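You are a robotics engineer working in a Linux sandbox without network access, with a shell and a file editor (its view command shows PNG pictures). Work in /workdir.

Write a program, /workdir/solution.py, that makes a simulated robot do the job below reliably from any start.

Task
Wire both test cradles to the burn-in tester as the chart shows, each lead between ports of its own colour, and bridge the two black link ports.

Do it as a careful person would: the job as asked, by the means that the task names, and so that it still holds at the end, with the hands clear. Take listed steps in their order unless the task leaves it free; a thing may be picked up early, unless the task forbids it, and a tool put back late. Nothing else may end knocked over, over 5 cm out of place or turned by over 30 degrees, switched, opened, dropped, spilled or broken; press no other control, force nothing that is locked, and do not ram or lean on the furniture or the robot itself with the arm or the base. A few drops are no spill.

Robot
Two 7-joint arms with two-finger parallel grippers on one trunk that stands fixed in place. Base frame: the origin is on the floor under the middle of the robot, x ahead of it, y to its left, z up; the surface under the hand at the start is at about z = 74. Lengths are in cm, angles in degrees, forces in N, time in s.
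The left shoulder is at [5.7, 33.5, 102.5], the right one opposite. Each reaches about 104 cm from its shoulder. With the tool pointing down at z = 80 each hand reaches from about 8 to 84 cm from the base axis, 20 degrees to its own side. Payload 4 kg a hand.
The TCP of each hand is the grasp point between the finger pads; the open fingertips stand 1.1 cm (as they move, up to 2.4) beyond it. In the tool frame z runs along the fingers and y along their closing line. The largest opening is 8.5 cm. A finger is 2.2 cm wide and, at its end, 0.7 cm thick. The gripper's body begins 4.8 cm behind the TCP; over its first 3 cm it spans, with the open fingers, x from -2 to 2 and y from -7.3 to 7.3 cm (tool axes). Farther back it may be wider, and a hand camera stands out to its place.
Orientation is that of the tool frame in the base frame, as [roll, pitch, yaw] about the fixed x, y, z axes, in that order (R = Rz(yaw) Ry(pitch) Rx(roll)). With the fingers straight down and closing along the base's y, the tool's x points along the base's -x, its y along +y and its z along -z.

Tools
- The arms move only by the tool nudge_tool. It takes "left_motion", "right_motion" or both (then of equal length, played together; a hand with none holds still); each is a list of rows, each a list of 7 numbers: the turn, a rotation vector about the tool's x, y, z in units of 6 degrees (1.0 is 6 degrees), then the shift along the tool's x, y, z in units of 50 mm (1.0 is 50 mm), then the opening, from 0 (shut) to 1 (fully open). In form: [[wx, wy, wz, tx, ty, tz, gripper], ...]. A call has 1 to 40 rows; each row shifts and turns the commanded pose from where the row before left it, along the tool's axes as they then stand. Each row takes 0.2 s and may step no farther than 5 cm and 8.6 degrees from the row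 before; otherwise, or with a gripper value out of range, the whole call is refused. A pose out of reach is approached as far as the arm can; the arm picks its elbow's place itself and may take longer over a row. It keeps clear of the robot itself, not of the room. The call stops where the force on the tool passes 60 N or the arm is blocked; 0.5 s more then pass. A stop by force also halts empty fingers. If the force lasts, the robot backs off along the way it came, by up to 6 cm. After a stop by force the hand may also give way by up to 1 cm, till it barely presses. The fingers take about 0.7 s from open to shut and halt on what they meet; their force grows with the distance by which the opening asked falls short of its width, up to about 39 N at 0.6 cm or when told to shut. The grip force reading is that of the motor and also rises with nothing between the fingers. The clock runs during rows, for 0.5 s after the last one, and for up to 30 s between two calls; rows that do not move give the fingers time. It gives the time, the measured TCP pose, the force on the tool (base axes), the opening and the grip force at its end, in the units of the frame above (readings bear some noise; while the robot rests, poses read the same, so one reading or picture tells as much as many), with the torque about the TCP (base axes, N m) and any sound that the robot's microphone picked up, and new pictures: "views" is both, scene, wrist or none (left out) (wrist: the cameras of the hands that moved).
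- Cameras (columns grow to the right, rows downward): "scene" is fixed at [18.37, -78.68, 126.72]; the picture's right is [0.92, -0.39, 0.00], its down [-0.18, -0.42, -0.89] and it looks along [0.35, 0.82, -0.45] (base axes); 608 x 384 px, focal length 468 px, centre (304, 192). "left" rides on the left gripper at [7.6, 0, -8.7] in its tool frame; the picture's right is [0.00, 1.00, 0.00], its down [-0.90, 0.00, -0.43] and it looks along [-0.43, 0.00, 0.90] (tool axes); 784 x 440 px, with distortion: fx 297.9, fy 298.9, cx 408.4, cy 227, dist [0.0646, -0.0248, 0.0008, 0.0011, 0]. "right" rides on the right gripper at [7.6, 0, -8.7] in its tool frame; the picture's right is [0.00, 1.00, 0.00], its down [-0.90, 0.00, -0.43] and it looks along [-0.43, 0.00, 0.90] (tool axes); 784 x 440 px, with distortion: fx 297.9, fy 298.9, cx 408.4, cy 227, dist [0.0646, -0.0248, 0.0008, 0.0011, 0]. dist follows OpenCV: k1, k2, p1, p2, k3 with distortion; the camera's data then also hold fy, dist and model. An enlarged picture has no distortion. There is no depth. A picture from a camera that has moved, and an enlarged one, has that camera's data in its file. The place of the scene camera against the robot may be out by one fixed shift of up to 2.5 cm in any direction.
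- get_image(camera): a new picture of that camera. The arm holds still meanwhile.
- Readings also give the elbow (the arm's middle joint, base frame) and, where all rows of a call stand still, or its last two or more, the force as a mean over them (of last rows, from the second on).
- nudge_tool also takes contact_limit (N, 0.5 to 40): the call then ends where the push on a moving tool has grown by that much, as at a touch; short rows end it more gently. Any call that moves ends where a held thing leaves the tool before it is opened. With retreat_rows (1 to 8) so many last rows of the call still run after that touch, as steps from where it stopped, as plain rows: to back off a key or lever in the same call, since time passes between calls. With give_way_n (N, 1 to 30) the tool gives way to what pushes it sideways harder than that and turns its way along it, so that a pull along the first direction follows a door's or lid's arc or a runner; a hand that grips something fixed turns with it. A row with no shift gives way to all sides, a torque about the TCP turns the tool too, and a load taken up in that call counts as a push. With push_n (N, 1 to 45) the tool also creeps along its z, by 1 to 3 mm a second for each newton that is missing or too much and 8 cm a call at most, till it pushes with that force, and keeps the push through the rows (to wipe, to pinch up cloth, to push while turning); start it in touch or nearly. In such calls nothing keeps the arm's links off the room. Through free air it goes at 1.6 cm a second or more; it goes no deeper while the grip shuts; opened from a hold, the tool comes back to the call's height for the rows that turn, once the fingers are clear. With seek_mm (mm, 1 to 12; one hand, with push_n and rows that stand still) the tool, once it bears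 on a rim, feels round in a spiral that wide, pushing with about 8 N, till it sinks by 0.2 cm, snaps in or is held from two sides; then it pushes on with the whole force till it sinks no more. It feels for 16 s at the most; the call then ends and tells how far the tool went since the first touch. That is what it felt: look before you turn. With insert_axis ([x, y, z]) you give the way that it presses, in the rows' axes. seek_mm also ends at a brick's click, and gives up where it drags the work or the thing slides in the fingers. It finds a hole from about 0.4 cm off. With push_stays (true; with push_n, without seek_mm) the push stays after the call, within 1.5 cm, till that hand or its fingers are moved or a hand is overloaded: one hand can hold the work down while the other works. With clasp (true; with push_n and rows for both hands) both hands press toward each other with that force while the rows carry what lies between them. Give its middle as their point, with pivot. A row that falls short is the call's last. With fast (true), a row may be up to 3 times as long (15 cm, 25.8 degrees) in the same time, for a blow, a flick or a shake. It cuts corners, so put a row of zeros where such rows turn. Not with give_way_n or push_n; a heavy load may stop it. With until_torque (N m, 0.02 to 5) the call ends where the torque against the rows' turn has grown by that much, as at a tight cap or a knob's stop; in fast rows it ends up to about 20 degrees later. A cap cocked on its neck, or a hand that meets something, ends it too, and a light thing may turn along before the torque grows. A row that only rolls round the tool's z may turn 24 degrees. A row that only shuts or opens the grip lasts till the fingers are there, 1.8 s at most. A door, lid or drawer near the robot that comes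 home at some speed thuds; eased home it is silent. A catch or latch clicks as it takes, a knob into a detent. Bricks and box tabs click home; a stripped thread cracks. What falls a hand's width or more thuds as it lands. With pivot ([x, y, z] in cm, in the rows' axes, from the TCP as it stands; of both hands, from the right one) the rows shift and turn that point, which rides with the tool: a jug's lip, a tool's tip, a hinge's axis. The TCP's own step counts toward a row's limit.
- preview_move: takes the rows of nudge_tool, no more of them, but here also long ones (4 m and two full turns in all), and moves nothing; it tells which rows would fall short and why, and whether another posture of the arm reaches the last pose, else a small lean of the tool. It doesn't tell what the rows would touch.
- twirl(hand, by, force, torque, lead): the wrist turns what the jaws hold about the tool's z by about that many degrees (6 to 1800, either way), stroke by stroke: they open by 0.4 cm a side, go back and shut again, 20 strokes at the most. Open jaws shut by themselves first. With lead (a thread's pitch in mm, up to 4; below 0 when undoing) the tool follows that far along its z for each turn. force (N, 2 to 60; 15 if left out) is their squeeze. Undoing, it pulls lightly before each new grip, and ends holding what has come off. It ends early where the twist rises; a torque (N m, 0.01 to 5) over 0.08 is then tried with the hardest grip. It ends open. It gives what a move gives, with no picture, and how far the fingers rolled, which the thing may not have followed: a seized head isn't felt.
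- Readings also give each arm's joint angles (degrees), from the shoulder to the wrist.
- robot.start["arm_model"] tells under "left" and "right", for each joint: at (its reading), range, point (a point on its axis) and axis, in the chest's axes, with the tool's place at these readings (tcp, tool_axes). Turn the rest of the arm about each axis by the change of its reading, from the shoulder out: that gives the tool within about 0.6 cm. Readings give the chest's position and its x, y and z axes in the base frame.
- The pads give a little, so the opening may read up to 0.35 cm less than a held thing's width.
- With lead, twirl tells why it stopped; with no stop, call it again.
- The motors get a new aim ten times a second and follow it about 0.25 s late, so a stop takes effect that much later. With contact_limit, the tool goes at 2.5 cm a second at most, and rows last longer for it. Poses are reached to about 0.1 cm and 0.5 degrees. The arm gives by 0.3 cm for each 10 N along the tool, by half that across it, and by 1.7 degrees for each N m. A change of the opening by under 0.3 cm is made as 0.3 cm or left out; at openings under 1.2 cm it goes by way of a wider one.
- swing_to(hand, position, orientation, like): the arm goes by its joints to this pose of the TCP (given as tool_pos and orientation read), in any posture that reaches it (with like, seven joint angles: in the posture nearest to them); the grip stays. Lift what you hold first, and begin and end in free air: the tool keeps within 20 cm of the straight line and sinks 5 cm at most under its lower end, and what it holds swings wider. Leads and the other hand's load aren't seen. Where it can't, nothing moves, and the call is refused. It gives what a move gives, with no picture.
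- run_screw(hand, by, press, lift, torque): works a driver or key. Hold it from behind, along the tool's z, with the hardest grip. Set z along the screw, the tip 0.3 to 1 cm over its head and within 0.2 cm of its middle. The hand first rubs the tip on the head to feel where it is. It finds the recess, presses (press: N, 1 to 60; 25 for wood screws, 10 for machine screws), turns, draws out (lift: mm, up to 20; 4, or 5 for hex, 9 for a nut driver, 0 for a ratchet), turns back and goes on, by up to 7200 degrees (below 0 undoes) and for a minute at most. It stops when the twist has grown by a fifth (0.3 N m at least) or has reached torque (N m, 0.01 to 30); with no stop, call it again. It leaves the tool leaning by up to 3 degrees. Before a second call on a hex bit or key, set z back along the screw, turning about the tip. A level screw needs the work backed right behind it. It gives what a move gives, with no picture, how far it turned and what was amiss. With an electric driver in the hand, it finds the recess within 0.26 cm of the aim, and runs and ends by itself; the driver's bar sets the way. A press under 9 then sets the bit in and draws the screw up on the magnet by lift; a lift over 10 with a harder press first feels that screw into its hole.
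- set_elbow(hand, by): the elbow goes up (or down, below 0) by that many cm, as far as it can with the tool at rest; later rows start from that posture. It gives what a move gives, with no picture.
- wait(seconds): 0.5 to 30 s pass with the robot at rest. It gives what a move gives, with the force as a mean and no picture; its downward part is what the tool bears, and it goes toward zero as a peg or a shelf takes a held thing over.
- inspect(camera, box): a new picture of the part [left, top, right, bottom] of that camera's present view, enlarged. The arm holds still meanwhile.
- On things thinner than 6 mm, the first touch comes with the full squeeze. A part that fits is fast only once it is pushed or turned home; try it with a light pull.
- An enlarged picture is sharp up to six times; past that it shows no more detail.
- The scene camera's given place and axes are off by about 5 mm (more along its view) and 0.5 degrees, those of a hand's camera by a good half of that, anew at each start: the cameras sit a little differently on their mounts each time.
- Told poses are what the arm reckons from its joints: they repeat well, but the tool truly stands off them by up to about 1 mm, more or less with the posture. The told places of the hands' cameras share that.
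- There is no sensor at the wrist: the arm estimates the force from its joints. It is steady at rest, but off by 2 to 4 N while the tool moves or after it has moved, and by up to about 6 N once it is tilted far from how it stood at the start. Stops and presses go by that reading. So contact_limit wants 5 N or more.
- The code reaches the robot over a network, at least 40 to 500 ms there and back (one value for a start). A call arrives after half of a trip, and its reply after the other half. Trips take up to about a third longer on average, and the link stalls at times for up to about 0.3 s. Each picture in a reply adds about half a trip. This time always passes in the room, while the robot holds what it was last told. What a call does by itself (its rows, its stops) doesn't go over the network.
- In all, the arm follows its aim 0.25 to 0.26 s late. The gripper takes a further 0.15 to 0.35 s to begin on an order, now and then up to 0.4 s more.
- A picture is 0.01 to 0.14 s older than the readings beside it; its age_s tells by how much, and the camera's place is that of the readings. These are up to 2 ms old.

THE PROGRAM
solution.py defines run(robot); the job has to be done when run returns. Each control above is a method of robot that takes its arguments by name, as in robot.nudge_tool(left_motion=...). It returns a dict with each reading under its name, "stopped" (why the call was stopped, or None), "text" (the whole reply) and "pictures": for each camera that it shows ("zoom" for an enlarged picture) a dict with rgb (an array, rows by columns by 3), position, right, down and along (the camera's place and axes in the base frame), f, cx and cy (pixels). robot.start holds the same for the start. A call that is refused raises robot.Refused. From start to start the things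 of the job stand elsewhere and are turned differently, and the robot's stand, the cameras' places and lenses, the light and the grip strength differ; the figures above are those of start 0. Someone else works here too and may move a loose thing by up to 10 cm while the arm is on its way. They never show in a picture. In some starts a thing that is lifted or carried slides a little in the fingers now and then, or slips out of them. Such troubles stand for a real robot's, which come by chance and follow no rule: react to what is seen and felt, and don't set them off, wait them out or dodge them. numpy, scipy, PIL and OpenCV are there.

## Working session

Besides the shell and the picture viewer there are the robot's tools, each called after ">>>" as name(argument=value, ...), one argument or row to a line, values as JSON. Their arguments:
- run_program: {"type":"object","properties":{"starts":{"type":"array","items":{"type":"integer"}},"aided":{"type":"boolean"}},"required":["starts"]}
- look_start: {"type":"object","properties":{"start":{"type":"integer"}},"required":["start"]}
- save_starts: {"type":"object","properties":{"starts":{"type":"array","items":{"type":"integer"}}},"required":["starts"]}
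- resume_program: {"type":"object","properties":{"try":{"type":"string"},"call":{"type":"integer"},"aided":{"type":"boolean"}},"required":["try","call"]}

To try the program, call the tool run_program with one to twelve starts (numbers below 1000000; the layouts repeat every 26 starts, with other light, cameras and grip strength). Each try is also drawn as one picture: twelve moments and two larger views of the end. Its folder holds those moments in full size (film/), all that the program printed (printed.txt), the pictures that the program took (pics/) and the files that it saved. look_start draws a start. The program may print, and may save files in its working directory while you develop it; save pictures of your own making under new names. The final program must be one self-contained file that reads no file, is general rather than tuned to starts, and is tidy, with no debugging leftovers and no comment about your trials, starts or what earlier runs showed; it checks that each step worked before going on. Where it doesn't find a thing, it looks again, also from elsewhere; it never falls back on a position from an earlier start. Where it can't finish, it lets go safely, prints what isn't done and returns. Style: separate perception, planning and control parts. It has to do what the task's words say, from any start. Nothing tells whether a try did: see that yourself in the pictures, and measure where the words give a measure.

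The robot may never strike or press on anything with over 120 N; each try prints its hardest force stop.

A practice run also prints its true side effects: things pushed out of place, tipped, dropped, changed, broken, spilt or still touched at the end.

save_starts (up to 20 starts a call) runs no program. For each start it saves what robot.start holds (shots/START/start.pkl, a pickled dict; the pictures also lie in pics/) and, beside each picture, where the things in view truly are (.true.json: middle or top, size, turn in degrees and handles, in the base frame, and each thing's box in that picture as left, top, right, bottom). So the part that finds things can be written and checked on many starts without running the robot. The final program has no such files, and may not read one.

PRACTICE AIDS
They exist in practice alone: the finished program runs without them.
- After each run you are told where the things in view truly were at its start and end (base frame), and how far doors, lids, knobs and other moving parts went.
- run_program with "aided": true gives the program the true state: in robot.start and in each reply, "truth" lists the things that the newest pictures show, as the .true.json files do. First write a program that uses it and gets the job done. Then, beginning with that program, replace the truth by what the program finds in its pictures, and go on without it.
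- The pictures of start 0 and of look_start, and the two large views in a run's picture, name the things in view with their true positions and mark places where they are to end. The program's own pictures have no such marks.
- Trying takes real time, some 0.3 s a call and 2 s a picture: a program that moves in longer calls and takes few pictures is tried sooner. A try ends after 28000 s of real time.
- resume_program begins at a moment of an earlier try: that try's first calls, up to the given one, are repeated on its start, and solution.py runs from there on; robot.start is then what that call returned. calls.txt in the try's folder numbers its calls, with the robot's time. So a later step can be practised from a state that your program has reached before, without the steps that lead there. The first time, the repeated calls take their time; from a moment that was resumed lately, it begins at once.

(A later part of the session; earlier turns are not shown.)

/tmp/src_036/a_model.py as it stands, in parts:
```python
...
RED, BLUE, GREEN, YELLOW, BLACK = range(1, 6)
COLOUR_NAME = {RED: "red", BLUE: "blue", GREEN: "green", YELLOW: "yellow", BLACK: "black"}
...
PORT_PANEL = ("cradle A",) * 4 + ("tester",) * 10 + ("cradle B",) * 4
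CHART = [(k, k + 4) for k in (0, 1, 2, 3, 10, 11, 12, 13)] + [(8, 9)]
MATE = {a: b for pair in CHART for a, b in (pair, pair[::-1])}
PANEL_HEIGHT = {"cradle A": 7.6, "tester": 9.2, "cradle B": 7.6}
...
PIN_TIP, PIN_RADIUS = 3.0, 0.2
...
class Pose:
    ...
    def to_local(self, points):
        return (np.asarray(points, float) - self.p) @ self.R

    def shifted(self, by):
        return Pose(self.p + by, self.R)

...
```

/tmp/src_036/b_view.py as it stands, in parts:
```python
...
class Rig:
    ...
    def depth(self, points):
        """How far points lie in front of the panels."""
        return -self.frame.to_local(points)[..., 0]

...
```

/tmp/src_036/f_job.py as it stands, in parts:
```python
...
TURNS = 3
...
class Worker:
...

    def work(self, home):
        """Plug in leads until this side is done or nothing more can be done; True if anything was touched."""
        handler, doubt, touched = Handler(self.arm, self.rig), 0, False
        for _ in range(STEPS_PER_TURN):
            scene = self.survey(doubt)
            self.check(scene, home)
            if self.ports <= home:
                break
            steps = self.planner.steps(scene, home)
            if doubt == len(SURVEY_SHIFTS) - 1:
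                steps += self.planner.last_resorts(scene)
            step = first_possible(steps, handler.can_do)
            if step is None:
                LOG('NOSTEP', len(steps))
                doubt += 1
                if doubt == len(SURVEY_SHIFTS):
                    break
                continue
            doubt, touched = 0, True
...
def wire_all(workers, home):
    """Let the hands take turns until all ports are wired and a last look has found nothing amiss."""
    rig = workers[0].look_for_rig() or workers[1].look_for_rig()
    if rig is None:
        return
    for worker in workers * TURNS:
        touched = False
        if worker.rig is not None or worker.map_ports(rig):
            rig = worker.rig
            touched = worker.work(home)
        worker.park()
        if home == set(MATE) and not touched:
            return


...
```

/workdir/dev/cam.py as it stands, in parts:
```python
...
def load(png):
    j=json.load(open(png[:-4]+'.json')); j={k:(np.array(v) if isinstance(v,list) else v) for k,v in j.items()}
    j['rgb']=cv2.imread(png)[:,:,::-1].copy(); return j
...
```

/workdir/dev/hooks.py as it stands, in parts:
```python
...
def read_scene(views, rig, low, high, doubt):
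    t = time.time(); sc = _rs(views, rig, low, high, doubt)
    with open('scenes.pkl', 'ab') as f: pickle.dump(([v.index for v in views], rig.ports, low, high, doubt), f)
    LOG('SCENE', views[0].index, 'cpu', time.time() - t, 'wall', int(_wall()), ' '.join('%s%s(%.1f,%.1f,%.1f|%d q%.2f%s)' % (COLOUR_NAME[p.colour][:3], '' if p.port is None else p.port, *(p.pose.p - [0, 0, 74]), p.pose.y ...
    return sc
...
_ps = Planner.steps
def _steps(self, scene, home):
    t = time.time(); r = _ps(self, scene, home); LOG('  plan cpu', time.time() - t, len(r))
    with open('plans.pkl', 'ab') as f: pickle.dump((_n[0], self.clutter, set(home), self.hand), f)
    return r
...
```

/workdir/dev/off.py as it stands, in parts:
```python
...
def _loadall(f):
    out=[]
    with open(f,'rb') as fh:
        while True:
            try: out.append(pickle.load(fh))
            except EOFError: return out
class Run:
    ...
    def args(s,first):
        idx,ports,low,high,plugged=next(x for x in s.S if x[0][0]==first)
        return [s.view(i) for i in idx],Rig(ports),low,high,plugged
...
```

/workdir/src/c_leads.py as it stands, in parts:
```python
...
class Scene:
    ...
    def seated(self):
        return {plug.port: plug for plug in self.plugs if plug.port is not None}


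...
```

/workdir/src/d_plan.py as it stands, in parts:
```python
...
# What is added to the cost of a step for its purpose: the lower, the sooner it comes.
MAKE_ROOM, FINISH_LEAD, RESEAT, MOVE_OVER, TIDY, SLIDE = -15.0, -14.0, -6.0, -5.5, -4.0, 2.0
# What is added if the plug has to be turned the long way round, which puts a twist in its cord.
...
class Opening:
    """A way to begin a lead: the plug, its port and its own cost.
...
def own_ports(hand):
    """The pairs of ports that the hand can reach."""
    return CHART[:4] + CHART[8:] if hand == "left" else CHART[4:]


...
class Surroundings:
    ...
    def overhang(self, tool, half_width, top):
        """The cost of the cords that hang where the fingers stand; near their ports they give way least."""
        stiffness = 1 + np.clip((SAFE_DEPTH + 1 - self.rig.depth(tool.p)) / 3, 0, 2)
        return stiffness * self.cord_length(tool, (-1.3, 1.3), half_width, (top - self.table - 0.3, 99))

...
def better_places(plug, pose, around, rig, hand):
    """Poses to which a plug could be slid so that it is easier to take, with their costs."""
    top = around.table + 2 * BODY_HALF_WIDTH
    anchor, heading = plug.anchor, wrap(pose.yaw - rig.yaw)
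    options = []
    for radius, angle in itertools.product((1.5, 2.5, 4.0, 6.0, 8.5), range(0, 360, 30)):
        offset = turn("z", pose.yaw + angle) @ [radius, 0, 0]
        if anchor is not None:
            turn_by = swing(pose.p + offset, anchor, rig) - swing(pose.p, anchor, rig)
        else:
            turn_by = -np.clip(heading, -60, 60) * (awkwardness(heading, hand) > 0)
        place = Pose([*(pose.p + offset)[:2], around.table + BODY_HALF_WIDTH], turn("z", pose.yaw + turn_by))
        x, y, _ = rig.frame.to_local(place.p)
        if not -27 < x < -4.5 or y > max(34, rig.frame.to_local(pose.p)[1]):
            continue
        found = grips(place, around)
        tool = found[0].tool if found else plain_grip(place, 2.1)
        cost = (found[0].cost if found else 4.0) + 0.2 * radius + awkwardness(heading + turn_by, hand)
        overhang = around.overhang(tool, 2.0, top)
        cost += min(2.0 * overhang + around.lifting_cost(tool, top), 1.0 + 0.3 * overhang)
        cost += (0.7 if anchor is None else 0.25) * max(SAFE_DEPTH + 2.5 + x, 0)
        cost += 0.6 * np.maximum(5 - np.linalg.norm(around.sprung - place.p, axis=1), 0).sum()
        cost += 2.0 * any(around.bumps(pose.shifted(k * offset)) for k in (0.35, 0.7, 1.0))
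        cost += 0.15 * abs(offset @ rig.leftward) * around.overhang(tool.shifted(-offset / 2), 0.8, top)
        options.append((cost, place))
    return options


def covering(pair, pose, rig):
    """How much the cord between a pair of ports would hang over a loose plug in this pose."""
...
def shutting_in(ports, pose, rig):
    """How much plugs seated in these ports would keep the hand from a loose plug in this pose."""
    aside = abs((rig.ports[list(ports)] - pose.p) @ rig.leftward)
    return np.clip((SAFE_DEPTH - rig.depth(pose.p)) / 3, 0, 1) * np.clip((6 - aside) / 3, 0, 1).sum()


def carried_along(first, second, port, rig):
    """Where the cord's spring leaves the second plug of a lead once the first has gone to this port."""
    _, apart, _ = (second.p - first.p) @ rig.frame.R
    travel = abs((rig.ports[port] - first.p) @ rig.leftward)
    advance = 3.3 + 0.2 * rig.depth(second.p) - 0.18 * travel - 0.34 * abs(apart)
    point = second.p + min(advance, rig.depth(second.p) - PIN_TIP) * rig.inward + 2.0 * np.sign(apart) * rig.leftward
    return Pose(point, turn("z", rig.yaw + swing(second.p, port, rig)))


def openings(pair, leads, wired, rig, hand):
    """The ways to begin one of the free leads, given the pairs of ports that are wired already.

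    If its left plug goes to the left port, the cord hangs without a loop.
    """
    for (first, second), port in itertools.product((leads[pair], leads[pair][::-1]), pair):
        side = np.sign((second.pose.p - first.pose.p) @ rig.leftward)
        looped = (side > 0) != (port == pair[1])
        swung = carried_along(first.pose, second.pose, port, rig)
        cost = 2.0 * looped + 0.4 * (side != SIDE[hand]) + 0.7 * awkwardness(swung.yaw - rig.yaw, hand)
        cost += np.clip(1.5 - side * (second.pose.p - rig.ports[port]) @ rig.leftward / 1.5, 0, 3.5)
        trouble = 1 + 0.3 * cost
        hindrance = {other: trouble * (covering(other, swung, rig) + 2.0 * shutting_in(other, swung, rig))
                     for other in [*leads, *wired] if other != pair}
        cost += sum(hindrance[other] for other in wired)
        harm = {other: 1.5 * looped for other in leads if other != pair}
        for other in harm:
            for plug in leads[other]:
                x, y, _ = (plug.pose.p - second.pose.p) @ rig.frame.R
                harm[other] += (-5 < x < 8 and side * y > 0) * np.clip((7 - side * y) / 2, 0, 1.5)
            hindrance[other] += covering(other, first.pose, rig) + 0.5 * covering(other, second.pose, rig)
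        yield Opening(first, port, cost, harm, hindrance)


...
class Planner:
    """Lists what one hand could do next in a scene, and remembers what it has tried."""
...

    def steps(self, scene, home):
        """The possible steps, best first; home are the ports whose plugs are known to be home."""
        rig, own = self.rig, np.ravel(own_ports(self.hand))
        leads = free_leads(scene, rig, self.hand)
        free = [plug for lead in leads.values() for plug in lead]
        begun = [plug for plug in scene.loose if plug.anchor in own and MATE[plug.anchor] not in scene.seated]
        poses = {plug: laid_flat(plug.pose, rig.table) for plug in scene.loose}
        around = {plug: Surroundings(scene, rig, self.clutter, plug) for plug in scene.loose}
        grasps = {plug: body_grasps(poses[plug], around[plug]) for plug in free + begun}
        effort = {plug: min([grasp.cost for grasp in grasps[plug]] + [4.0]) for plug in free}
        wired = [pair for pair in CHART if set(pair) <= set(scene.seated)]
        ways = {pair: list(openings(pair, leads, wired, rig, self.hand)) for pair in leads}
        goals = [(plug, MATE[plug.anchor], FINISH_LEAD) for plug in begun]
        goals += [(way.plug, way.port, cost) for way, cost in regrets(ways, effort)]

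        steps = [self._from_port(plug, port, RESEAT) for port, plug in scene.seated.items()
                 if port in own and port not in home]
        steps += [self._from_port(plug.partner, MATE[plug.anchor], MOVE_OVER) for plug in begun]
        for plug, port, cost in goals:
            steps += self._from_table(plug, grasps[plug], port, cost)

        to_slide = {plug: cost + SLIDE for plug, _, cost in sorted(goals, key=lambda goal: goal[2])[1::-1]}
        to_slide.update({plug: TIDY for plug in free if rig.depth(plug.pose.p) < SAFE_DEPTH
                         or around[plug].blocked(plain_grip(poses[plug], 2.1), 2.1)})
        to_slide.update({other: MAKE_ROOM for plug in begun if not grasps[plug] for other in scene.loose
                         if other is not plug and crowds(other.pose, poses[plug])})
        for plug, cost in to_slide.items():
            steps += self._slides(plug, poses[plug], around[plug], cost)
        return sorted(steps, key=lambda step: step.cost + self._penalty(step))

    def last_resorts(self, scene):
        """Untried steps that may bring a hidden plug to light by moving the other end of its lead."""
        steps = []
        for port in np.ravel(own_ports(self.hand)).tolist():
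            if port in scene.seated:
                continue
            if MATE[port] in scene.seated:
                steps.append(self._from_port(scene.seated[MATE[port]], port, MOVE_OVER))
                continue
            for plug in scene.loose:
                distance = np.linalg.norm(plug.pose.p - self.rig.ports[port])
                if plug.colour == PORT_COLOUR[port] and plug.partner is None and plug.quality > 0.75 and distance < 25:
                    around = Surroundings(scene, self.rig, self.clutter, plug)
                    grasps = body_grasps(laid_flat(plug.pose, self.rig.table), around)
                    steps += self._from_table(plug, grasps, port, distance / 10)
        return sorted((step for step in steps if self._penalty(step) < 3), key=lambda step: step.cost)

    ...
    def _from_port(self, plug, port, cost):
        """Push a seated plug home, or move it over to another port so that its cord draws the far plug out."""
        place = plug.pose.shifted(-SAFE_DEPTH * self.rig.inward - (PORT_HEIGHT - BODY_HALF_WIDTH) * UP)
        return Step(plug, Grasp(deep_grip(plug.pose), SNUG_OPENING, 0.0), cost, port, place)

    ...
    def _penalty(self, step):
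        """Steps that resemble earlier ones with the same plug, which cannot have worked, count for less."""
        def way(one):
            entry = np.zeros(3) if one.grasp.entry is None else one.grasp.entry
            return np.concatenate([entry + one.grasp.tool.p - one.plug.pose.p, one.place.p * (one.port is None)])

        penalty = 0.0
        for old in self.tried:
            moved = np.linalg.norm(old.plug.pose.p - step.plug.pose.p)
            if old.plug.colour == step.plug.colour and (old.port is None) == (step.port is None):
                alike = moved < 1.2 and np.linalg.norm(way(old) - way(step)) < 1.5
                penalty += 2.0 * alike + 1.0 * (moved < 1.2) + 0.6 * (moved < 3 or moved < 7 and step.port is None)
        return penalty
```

```bash
cd /workdir/dev; cat > t37.py <<'EOF'
import numpy as np
np.set_printoptions(precision=1,suppress=True,linewidth=160)
D=np.load('/tmp/second.npy'); fx,fy,fa,sx,sy,sa,ax,ay,aa,port,nd=D.T[:11]
side=np.sign(sy-fy); ap=abs(sy-fy); adv=ax-sx
print('first(depth,lat,yaw) second(depth,lat,yaw) after(depth,lat,yaw) port n run start scene; lateral signed so that second lies at +')
for i in np.argsort(side*sy):
    if ax[i]>-4.5: print('%5.1f %5.1f %4d | %5.1f %5.1f %4d | %5.1f %5.1f %4d | adv %.1f'%(-fx[i],side[i]*fy[i],side[i]*fa[i],-sx[i],side[i]*sy[i],side[i]*sa[i],-ax[i],side[i]*ay[i],side[i]*aa[i],adv[i]),D[i,9:].astype(int))
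print('bins of sep: n, mean adv, std, share near')
for a,b in((-20,0),(0,2),(2,4),(4,6),(6,9),(9,12),(12,15),(15,30)):
    m=(side*sy>=a)&(side*sy<b); print(a,b,m.sum(),adv[m].mean().round(1),adv[m].std().round(1),(ax[m]>-4.5).mean().round(2),'depth',(-sx[m]).mean().round(1))
print('bins of depth')
for a,b in((0,7),(7,8.5),(8.5,10),(10,11.5),(11.5,13),(13,30)):
    m=(-sx>=a)&(-sx<b); print(a,b,m.sum(),adv[m].mean().round(1),adv[m].std().round(1),(ax[m]>-4.5).mean().round(2),(ax[m]>-6).mean().round(2))
print('bins of n seated')
for a,b in((0,2),(2,4),(4,6),(6,8),(8,10),(10,12),(12,14),(14,16),(16,19)):
    m=(nd>=a)&(nd<b); print(a,b,m.sum(),adv[m].mean().round(1),adv[m].std().round(1),(ax[m]>-4.5).mean().round(2))
EOF
python t37.py
```

```text
first(depth,lat,yaw) second(depth,lat,yaw) after(depth,lat,yaw) port n run start scene; lateral signed so that second lies at +
 15.2  -5.7    6 |  14.5  -2.1    4 |   2.8   0.1  -20 | adv 11.7 [  5   7  36 163  88]
 14.9  -5.5   -9 |  13.5  -1.7  -10 |   3.1  -1.2  -25 | adv 10.4 [  5   7  30 160 123]
 15.4  -5.1   -5 |  14.2  -1.2   -5 |   2.9   1.9  -11 | adv 11.3 [  5   7  25 136 105]
  9.5  -4.9   -3 |  10.1  -1.0   -5 |   3.1   1.1   -1 | adv 7.0 [  5   1  30 158  45]
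 10.4  -4.5   20 |  11.0  -0.6   16 |   2.9   2.8   -6 | adv 8.1 [ 14  13  36 190 173]
 15.2  -5.9   -7 |  14.3  -0.5   -1 |   3.0   2.6   -6 | adv 11.3 [  5   5  25 140 111]
 10.4 -12.0  -22 |   6.8   0.0   15 |   2.8   0.3  -18 | adv 4.0 [ 16  17  36 194 282]
  9.6  -3.6    0 |  10.9   0.1    8 |   4.3   1.4  -13 | adv 6.6 [ 11  13  36 165 182]
 11.7  -3.0   -5 |  12.9   0.1   -2 |   4.4   2.0   -7 | adv 8.5 [ 11  15  36 190 197]
 12.9  -3.0   -4 |  12.8   0.2   -3 |   4.2   1.7  -11 | adv 8.6 [ 11  15  25 138 197]
 14.3  -3.7   -1 |  13.5   0.3    2 |   3.0   3.5   -4 | adv 10.5 [ 14  15  30 168 301]
  9.0  -1.9    8 |  11.1   0.8    0 |   4.4   3.1    0 | adv 6.7 [ 11  13  25 136 252]
  9.1  -3.0   11 |  10.7   0.8   11 |   4.2   3.1    3 | adv 6.5 [ 13  13  25 140 203]
  8.9  -2.9   11 |  10.5   0.8   11 |   4.0   3.3    2 | adv 6.5 [ 13  13  36 166 215]
  8.6  -3.0    7 |   9.9   0.9    7 |   4.4   3.1   -1 | adv 5.5 [ 11  13  36 194 233]
 10.0  -2.3   12 |   9.9   0.9    7 |   4.3   2.9   -1 | adv 5.6 [ 11  13  30 168 283]
 12.0  -3.5   10 |  10.0   0.9    6 |   4.4   3.1    0 | adv 5.6 [ 11  13  26 142 228]
  8.9  -2.6   -5 |   9.3   0.9   -8 |   4.1   2.2   -7 | adv 5.2 [ 11  11  26 145 162]
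 16.5  -2.6    1 |  12.5   1.0   -3 |   2.9   3.2   -3 | adv 9.6 [ 14  15  26 142 260]
 10.3  -3.3    9 |  11.1   1.7   14 |   4.3   6.0   14 | adv 6.8 [ 14  15  25 136 270]
  9.3  -0.4  -15 |   7.7   6.3    6 |   2.8   5.5   23 | adv 4.9 [  7   3  26 151  93]
  8.5   0.8    1 |   6.2   6.6   12 |   2.6   6.3   31 | adv 3.6 [  7   1  25 140  39]
 22.6 -17.6 -115 |   2.6   7.9  -37 |   2.6   7.9  -37 | adv 0.0 [ 11  17  36 222 356]
 11.8   6.8  -43 |   9.6  13.6   -9 |   2.5  13.5   36 | adv 7.1 [  7   7  36 195 111]
  8.5   8.7   -2 |   4.5  13.8    1 |   4.3  13.6   28 | adv 0.2 [  7   1  25 131  33]
  8.4   9.8  -25 |   9.6  17.1   34 |   4.2  16.0   52 | adv 5.4 [  7   7  26 150 142]
  8.8   5.9  -59 |   2.6  17.6  -87 |   4.4  17.9  -39 | adv -1.8 [  7   3  36 190  39]
  9.7  13.9   -6 |   8.8  18.0   -8 |   2.7  21.1   33 | adv 6.1 [ 17  13  25 133 197]
 10.6  14.0    6 |  10.2  18.0    6 |   4.1  22.3   49 | adv 6.1 [ 15  17  25 129 203]
 10.2  14.0   -9 |  10.2  18.6   -7 |   2.5  21.7   35 | adv 7.7 [ 10  15  36 162 233]
 12.9  16.1  -12 |  12.8  20.2  -11 |   3.7  22.9   49 | adv 9.1 [ 10  15  30 161 185]
  8.8  16.6    9 |  10.2  20.5    8 |   4.0  24.9   57 | adv 6.2 [  1   5  30 155  71]
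  8.9  16.5   -8 |   8.7  21.2   -6 |   2.9  23.0   50 | adv 5.8 [  1   5  30 159  81]
  9.3  18.1   10 |   9.4  21.9    9 |   2.7  25.0   56 | adv 6.7 [ 10  15  26 146 203]
 10.3  18.1   -1 |  10.4  22.2    0 |   3.3  26.1   62 | adv 7.1 [ 10  15  26 145 198]
 10.2  18.5  -23 |  10.5  23.2    3 |   2.7  25.0   25 | adv 7.8 [  1   9  36 222 123]
  9.8  16.9  -63 |  -0.4  28.4  -11 |   3.7  21.1   47 | adv -4.1 [ 12  17  25 135 239]
bins of sep: n, mean adv, std, share near
-20 0 22 3.8 4.7 0.27 depth 12.1
0 2 48 5.3 1.7 0.29 depth 11.5
2 4 53 4.0 1.0 0.0 depth 11.4
4 6 22 3.0 1.5 0.0 depth 13.4
6 9 20 1.6 1.7 0.15 depth 9.1
9 12 50 1.6 1.3 0.0 depth 11.3
12 15 29 1.0 1.5 0.07 depth 10.8
15 30 187 1.1 2.1 0.06 depth 11.0
bins of depth
0 7 17 -0.2 1.9 0.29 0.76
7 8.5 11 0.9 2.0 0.09 0.36
8.5 10 123 1.8 2.0 0.07 0.25
10 11.5 118 2.7 2.4 0.1 0.26
11.5 13 58 2.9 2.8 0.07 0.16
13 30 103 2.6 2.7 0.05 0.05
bins of n seated
0 2 49 1.8 1.7 0.06
2 4 49 1.2 1.7 0.04
4 6 48 3.3 2.1 0.06
6 8 48 2.1 2.9 0.1
8 10 48 1.1 1.9 0.02
10 12 49 2.9 2.2 0.02
12 14 48 3.5 2.3 0.19
14 16 48 3.6 3.2 0.19
16 19 47 0.5 2.5 0.09
```

```bash
cd /workdir/dev; cat > t38.py <<'EOF'
import numpy as np
from scipy.optimize import least_squares
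np.set_printoptions(precision=2,suppress=True,linewidth=160)
D=np.load('/tmp/second.npy'); fx,fy,fa,sx,sy,sa,ax,ay,aa,port,nd=D.T[:11]
side=np.sign(sy-fy); ap=abs(sy-fy); adv=ax-sx; sep=side*sy; fd=-fx; sd=-sx; lat=(ay-sy)*side
ok=sd>4
def fit(name,f,w0):
    r=least_squares(lambda w:(np.minimum(f(w),sd-2.8)-adv)[ok],w0,loss='soft_l1'); p=np.minimum(f(r.x),sd-2.8)
    print(name,'rms %.2f mad %.2f'%(np.sqrt(np.mean((p-adv)[ok]**2)),np.median(abs(p-adv)[ok])),r.x); return p
fit('const',lambda w:w[0]+0*fd,[1.])
fit('gauss',lambda w:w[0]+w[1]*fd*np.exp(-(sep/w[2])**2),[1,.5,4.])
fit('exp',lambda w:w[0]+w[1]*fd*np.exp(-abs(sep)/w[2]),[1,.5,4.])
p=fit('exp+fd',lambda w:w[0]+w[3]*fd+w[1]*fd*np.exp(-abs(sep)/w[2]),[1,.5,4.,0])
fit('exp+fd+sd',lambda w:w[0]+w[3]*fd+w[4]*sd+w[1]*fd*np.exp(-abs(sep)/w[2]),[1,.5,4.,0,0])
fit('exp+fd+ap',lambda w:w[0]+w[3]*fd+w[4]*ap+w[1]*fd*np.exp(-abs(sep)/w[2]),[1,.5,4.,0,0])
fit('exp+sd+ap',lambda w:w[0]+w[3]*sd+w[4]*ap+w[1]*fd*np.exp(-abs(sep)/w[2]),[1,.5,4.,0,0])
print('negative sep:'); 
for i in np.argsort(sep)[:24]: print('%5.1f %5.1f %4d | %5.1f %5.1f %4d | %5.1f %5.1f %4d | adv %.1f pred %.1f'%(-fx[i],side[i]*fy[i],side[i]*fa[i],-sx[i],sep[i],side[i]*sa[i],-ax[i],side[i]*ay[i],side[i]*aa[i],adv[i],p[i]),D[i,9:].astype(int))
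X=np.column_stack([np.ones(len(D)),abs(sep)]); r=least_squares(lambda w:X@w-lat,[0,0],loss='soft_l1'); print(r.x,np.sqrt(np.mean((X@r.x-lat)**2)))
EOF
python t38.py
```

```text
const rms 2.52 mad 1.54 [1.74]
gauss rms 1.98 mad 0.72 [0.92 0.42 4.72]
exp rms 2.00 mad 0.71 [0.71 0.54 4.65]
exp+fd rms 2.00 mad 0.71 [ 0.72  0.54  4.66 -0.  ]
exp+fd+sd rms 2.00 mad 0.65 [ 0.49  0.53  4.83 -0.09  0.11]
exp+fd+ap rms 1.98 mad 0.68 [ 1.2   0.53  4.6  -0.   -0.1 ]
exp+sd+ap rms 1.99 mad 0.65 [ 0.9   0.53  4.53  0.02 -0.1 ]
negative sep:
  9.9 -18.8  -65 |   0.7 -11.7  -18 |   4.9  -9.9  -32 | adv -4.2 pred -2.1 [  2   9  36 166 165]
  9.9 -12.4  -43 |   5.8  -5.1   -9 |   7.6  -3.8  -12 | adv -1.8 pred 2.5 [ 13  13  36 222 286]
  8.7 -12.4  -30 |   6.2  -5.1   -3 |   7.7  -3.8  -13 | adv -1.5 pred 2.3 [ 13  12  36 196 230]
 16.8  -6.6  -15 |  15.7  -3.7  -20 |  15.7  -3.6  -20 | adv 0.0 pred 4.8 [  5   3  36 166 111]
  8.4  -5.2   26 |  11.9  -3.0   59 |   5.9   2.6   64 | adv 6.0 pred 3.1 [  5   5  30 170 135]
 11.1  -6.7    1 |  10.7  -2.8    3 |  10.5  -2.6  -18 | adv 0.2 pred 4.0 [  5   3  25 138  51]
 15.2  -5.7    6 |  14.5  -2.1    4 |   2.8   0.1  -20 | adv 11.7 pred 6.0 [  5   7  36 163  88]
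 14.9  -5.5   -9 |  13.5  -1.7  -10 |   3.1  -1.2  -25 | adv 10.4 pred 6.2 [  5   7  30 160 123]
 16.0  -5.6   -1 |  13.9  -1.6   -2 |  13.8  -1.5   -4 | adv 0.1 pred 6.8 [  5   7  26 146  99]
 15.2  -5.6    6 |  14.7  -1.6    5 |  14.0   3.2   51 | adv 0.7 pred 6.5 [  5   7  26 148  81]
 15.4  -5.1   -5 |  14.2  -1.2   -5 |   2.9   1.9  -11 | adv 11.3 pred 7.1 [  5   7  25 136 105]
 14.3  -4.7   11 |  14.6  -1.2   12 |   8.4   8.1   36 | adv 6.2 pred 6.6 [ 14  15  36 163 261]
 15.4  -5.1   -5 |  14.3  -1.1   -5 |   7.8   7.1   24 | adv 6.5 pred 7.2 [  5   7  36 162  99]
 14.1  -8.2  -11 |  15.6  -1.1   33 |  15.2   2.1  112 | adv 0.4 pred 6.7 [  5   7  36 180 123]
  9.5  -4.9   -3 |  10.1  -1.0   -5 |   3.1   1.1   -1 | adv 7.0 pred 4.8 [  5   1  30 158  45]
 17.5  -3.8   17 |  16.9  -0.6   10 |  16.9  -0.6   10 | adv 0.0 pred 8.9 [  5   9  26 151 159]
 10.4  -4.5   20 |  11.0  -0.6   16 |   2.9   2.8   -6 | adv 8.1 pred 5.7 [ 14  13  36 190 173]
  9.4  -2.9  -19 |   6.8  -0.5   70 |   7.1  -0.1   72 | adv -0.3 pred 4.0 [  3   7  25 138  93]
 15.2  -5.9   -7 |  14.3  -0.5   -1 |   3.0   2.6   -6 | adv 11.3 pred 8.1 [  5   5  25 140 111]
  8.7  -5.9    3 |  10.8  -0.4    2 |   5.5   2.7    2 | adv 5.3 pred 4.9 [  5   7  25 133  99]
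 17.1  -5.1    1 |  16.4  -0.4   -2 |  14.3   7.2   53 | adv 2.1 pred 9.0 [ 14  17  26 147 204]
 13.8  -4.4   -5 |  12.5  -0.1   -3 |   8.1   5.9   26 | adv 4.4 pred 8.0 [ 14  15  25 134 251]
 10.4 -12.0  -22 |   6.8   0.0   15 |   2.8   0.3  -18 | adv 4.0 pred 4.0 [ 16  17  36 194 282]
  9.6  -3.6    0 |  10.9   0.1    8 |   4.3   1.4  -13 | adv 6.6 pred 5.8 [ 11  13  36 165 182]
[ 3.07 -0.17] 1.7444725448691412
```

```bash
cd /workdir/dev; cat > t39.py <<'EOF'
import numpy as np,re
D=np.load('/tmp/second.npy'); fx,fy,fa,sx,sy,sa,ax,ay,aa,port,nd=D.T[:11]
side=np.sign(sy-fy); sep=side*sy; out=[]
for r in D:
    L=[l for l in open('/workdir/runs/%03d_start%d/log.txt'%(r[11],r[12])) if l.startswith(('SCENE','STEP','FAILED'))]
    k=next(i for i,l in enumerate(L) if l.startswith('SCENE %d '%r[13])); c=L[k+1].split()[1]; n=f=0; g=0
    for j in range(k+2,len(L)):
        l=L[j]
        if l.startswith('STEP '+c):
            n+=1; bad=j+1<len(L) and L[j+1].startswith('FAILED'); f+=bad
            if 'port None' not in l and not bad and 'cost -5.5 ' not in l: g=float(l.split(' cost ')[1].split()[1]); break
    out.append((n,f,g))
O=np.array(out)
for a,b in((-20,-2.5),(-2.5,0),(0,1),(1,2),(2,4),(4,6),(6,9),(9,12),(12,15),(15,18),(18,21),(21,30)):
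    m=(sep>=a)&(sep<b); print(a,b,m.sum(),'steps %.2f fails %.2f grasp cost %.1f'%tuple(O[m].mean(0)),'>=4 steps',(O[m,0]>=4).sum(),'n seated %.1f'%((nd[m]-1)%10).mean())
EOF
python t39.py
```

```text
-20 -2.5 6 steps 2.67 fails 0.17 grasp cost 0.8 >=4 steps 1 n seated 3.2
-2.5 0 16 steps 2.06 fails 0.44 grasp cost 1.5 >=4 steps 3 n seated 5.1
0 1 23 steps 1.87 fails 0.17 grasp cost 1.6 >=4 steps 4 n seated 2.9
1 2 25 steps 1.44 fails 0.04 grasp cost 0.9 >=4 steps 1 n seated 1.7
2 4 53 steps 1.23 fails 0.04 grasp cost 0.5 >=4 steps 3 n seated 2.8
4 6 22 steps 1.05 fails 0.00 grasp cost 0.4 >=4 steps 0 n seated 3.0
6 9 20 steps 1.30 fails 0.00 grasp cost 0.7 >=4 steps 1 n seated 1.9
9 12 50 steps 1.14 fails 0.10 grasp cost 0.4 >=4 steps 1 n seated 2.5
12 15 29 steps 1.07 fails 0.03 grasp cost 0.5 >=4 steps 0 n seated 3.7
15 18 20 steps 1.35 fails 0.05 grasp cost 1.7 >=4 steps 1 n seated 2.4
18 21 54 steps 1.26 fails 0.04 grasp cost 0.8 >=4 steps 1 n seated 2.8
21 30 113 steps 1.79 fails 0.09 grasp cost 0.4 >=4 steps 4 n seated 5.6
```

```bash
cd /workdir; python - <<'EOF'
def sub(p,*pairs):
    s=open(p).read()
    for a,b in pairs:
        assert s.count(a)==1,(p,a,s.count(a))
        s=s.replace(a,b)
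    open(p,'w').write(s)
sub('src/a_model.py',("CHART = [(k, k + 4) for k in (0, 1, 2, 3, 10, 11, 12, 13)] + [(8, 9)]\n",
"CRADLE_PAIRS, LINK = [(k, k + 4) for k in (0, 1, 2, 3, 10, 11, 12, 13)], (8, 9)\nCHART = CRADLE_PAIRS + [LINK]\n"))
sub('src/d_plan.py',
("-15.0, -14.0, -6.0, -5.5, -4.0, 2.0","-15.0, -14.0, -6.0, -4.0, -4.0, 2.0"),
('''    return CHART[:4] + CHART[8:] if hand == "left" else CHART[4:]''','''    return (CRADLE_PAIRS[:4] if hand == "left" else CRADLE_PAIRS[4:]) + [LINK]'''),
('''        cost += 0.15 * abs(offset @ rig.leftward) * around.overhang(tool.shifted(-offset / 2), 0.8, top)
''','''        cost += 0.15 * abs(offset @ rig.leftward) * around.overhang(tool.shifted(-offset / 2), 0.8, top)
        if plug.colour == BLACK:
            cost += 0.5 * sum(covering(pair, place, rig) for pair in CRADLE_PAIRS)
'''),
('''    """Where the cord's spring leaves the second plug of a lead once the first has gone to this port."""
    _, apart, _ = (second.p - first.p) @ rig.frame.R
    travel = abs((rig.ports[port] - first.p) @ rig.leftward)
    advance = 3.3 + 0.2 * rig.depth(second.p) - 0.18 * travel - 0.34 * abs(apart)
    point = second.p + min(advance, rig.depth(second.p) - PIN_TIP) * rig.inward + 2.0 * np.sign(apart) * rig.leftward
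''','''    """Where the stiff cord leaves the second plug of a lead once the first has gone to this port.

    The nearer it lies to the port's axis, the farther it is dragged toward the panel.
    """
    aside = abs((second.p - rig.ports[port]) @ rig.leftward)
    advance = 1.0 + 0.5 * rig.depth(first.p) * np.exp(-(aside / 4.7) ** 2)
    spread = (3.1 - 0.17 * aside) * np.sign((second.p - first.p) @ rig.leftward)
    point = second.p + min(advance, rig.depth(second.p) - PIN_TIP) * rig.inward + spread * rig.leftward
'''),
('''        cost += sum(hindrance[other] for other in wired)
''','''        cost += sum(hindrance[other] for other in wired) + 1.0 * shutting_in([port], swung, rig)
'''),
('''        yield Opening(first, port, cost, harm, hindrance)''','''        yield Opening(first, port, cost + harm.get(LINK, 0), harm, hindrance)'''),
('''    def steps(self, scene, home):
        """The possible steps, best first; home are the ports whose plugs are known to be home."""
        rig, own = self.rig, np.ravel(own_ports(self.hand))
''','''    def steps(self, scene, due):
        """The possible steps, best first; due are the ports that are to get a plug home now."""
        rig = self.rig
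'''),
('''        begun = [plug for plug in scene.loose if plug.anchor in own and MATE[plug.anchor] not in scene.seated]
''','''        begun = [plug for plug in scene.loose if MATE.get(plug.anchor) in due - set(scene.seated)]
'''),
('''for pair in leads}
        goals''','''for pair in leads if pair[0] in due}
        goals'''),
('''        steps = [self._from_port(plug, port, RESEAT) for port, plug in scene.seated.items()
                 if port in own and port not in home]
''','''        steps = [self._from_port(plug, port, RESEAT) for port, plug in scene.seated.items() if port in due]
'''),
('''    def last_resorts(self, scene):''','''    def last_resorts(self, scene, due):'''),
('''        for port in np.ravel(own_ports(self.hand)).tolist():
            if port in scene.seated:
                continue
            if MATE''','''        for port in sorted(due - set(scene.seated)):
            if MATE'''),
('''(moved < 3 or moved < 7 and step.port is None)
''','''(moved < 3 or moved < 7 and step.port is None)
                penalty += 1.5 * (moved > 7 and None not in (old.plug.port, step.plug.port))
'''),
)
sub('src/f_job.py',
('''    def work(self, home):
        """Plug in leads until this side is done or nothing more can be done; True if anything was touched."""
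''','''    def due(self, home, last_turn):
        """The ports that this hand is to wire now. The link waits for the cradles, unless they cannot be finished."""
        link_waits = not last_turn and not set(MATE) - set(LINK) <= home
        return self.ports - home - set(LINK if link_waits else ())

    def work(self, home, last_turn):
        """Plug in leads until this side is done or nothing more can be done; True if anything was touched."""
'''),
('''            if self.ports <= home:
                break
            steps = self.planner.steps(scene, home)
''','''            due = self.due(home, last_turn)
            if not due:
                break
            steps = self.planner.steps(scene, due)
'''),
("self.planner.last_resorts(scene)","self.planner.last_resorts(scene, due)"),
('''    for worker in workers * TURNS:
''','''    for turns_left, worker in itertools.product(reversed(range(TURNS)), workers):
'''),
("worker.work(home)","worker.work(home, last_turn=turns_left == 0)"),
)
EOF
sed -i 's/def _steps(self, scene, home):/def _steps(self, scene, home):  # home = due/' dev/hooks.py
dev/build.sh; cd dev; cat > t40.py <<'EOF'
from off import *
from off import _loadall
# first steps of each layout with the present planner
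for d in sorted(glob.glob('/workdir/runs/036*')):
    n=d.split('/')[-1]; R=Run(n); i=R.S[0][0][0]; args=R.args(i); sc=read_scene(*args); rig=args[1]
    _,clutter,home,hand=_loadall(d+'/plans.pkl')[0]
    s=Planner(rig,clutter,hand).steps(sc,set(range(8)))[0]
    print(n,COLOUR_NAME[s.plug.colour],rig.frame.to_local(s.plug.pose.p)[:2],'port',s.port,'cost %.1f g %.1f'%(s.cost,s.grasp.cost),'place',rig.frame.to_local(s.place.p)[:2])
EOF
python t40.py
```

```text
036_start162 yellow [-8.24 15.27] port None cost -2.7 g 0.1 place [-12.05  14.05]
036_start163 black [-7.49  0.61] port None cost -3.0 g 0.0 place [-11.13   2.26]
036_start165 red [-11.21  21.79] port 4 cost 0.0 g 0.0 place [-13.21  21.71]
036_start166 black [-6.23 -2.11] port None cost -2.8 g 0.0 place [-11.63   0.49]
036_start180 blue [-12.18   3.49] port None cost -3.6 g 0.1 place [-11.76   4.93]
036_start186 black [-7.9   0.98] port None cost -3.0 g 0.0 place [-11.33  -1.08]
036_start187 red [-8.44 25.12] port None cost -2.8 g 0.1 place [-9.87 24.66]
036_start190 black [-9.8   1.86] port None cost -3.7 g 0.0 place [-11.09   1.11]
036_start194 blue [-7.42  5.72] port None cost -2.5 g 0.1 place [-13.17   4.  ]
036_start195 red [-8.09 21.  ] port None cost -3.0 g 0.0 place [-11.72  19.32]
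036_start196 yellow [-5.97 17.59] port None cost -2.8 g 0.0 place [-11.18  14.63]
036_start222 yellow [-5.93 17.77] port None cost -2.8 g 0.0 place [-11.14  14.79]
```

```bash
cd /workdir; rm -rf /tmp/src_037; cp -r src /tmp/src_037
```

```text
(no output)
```

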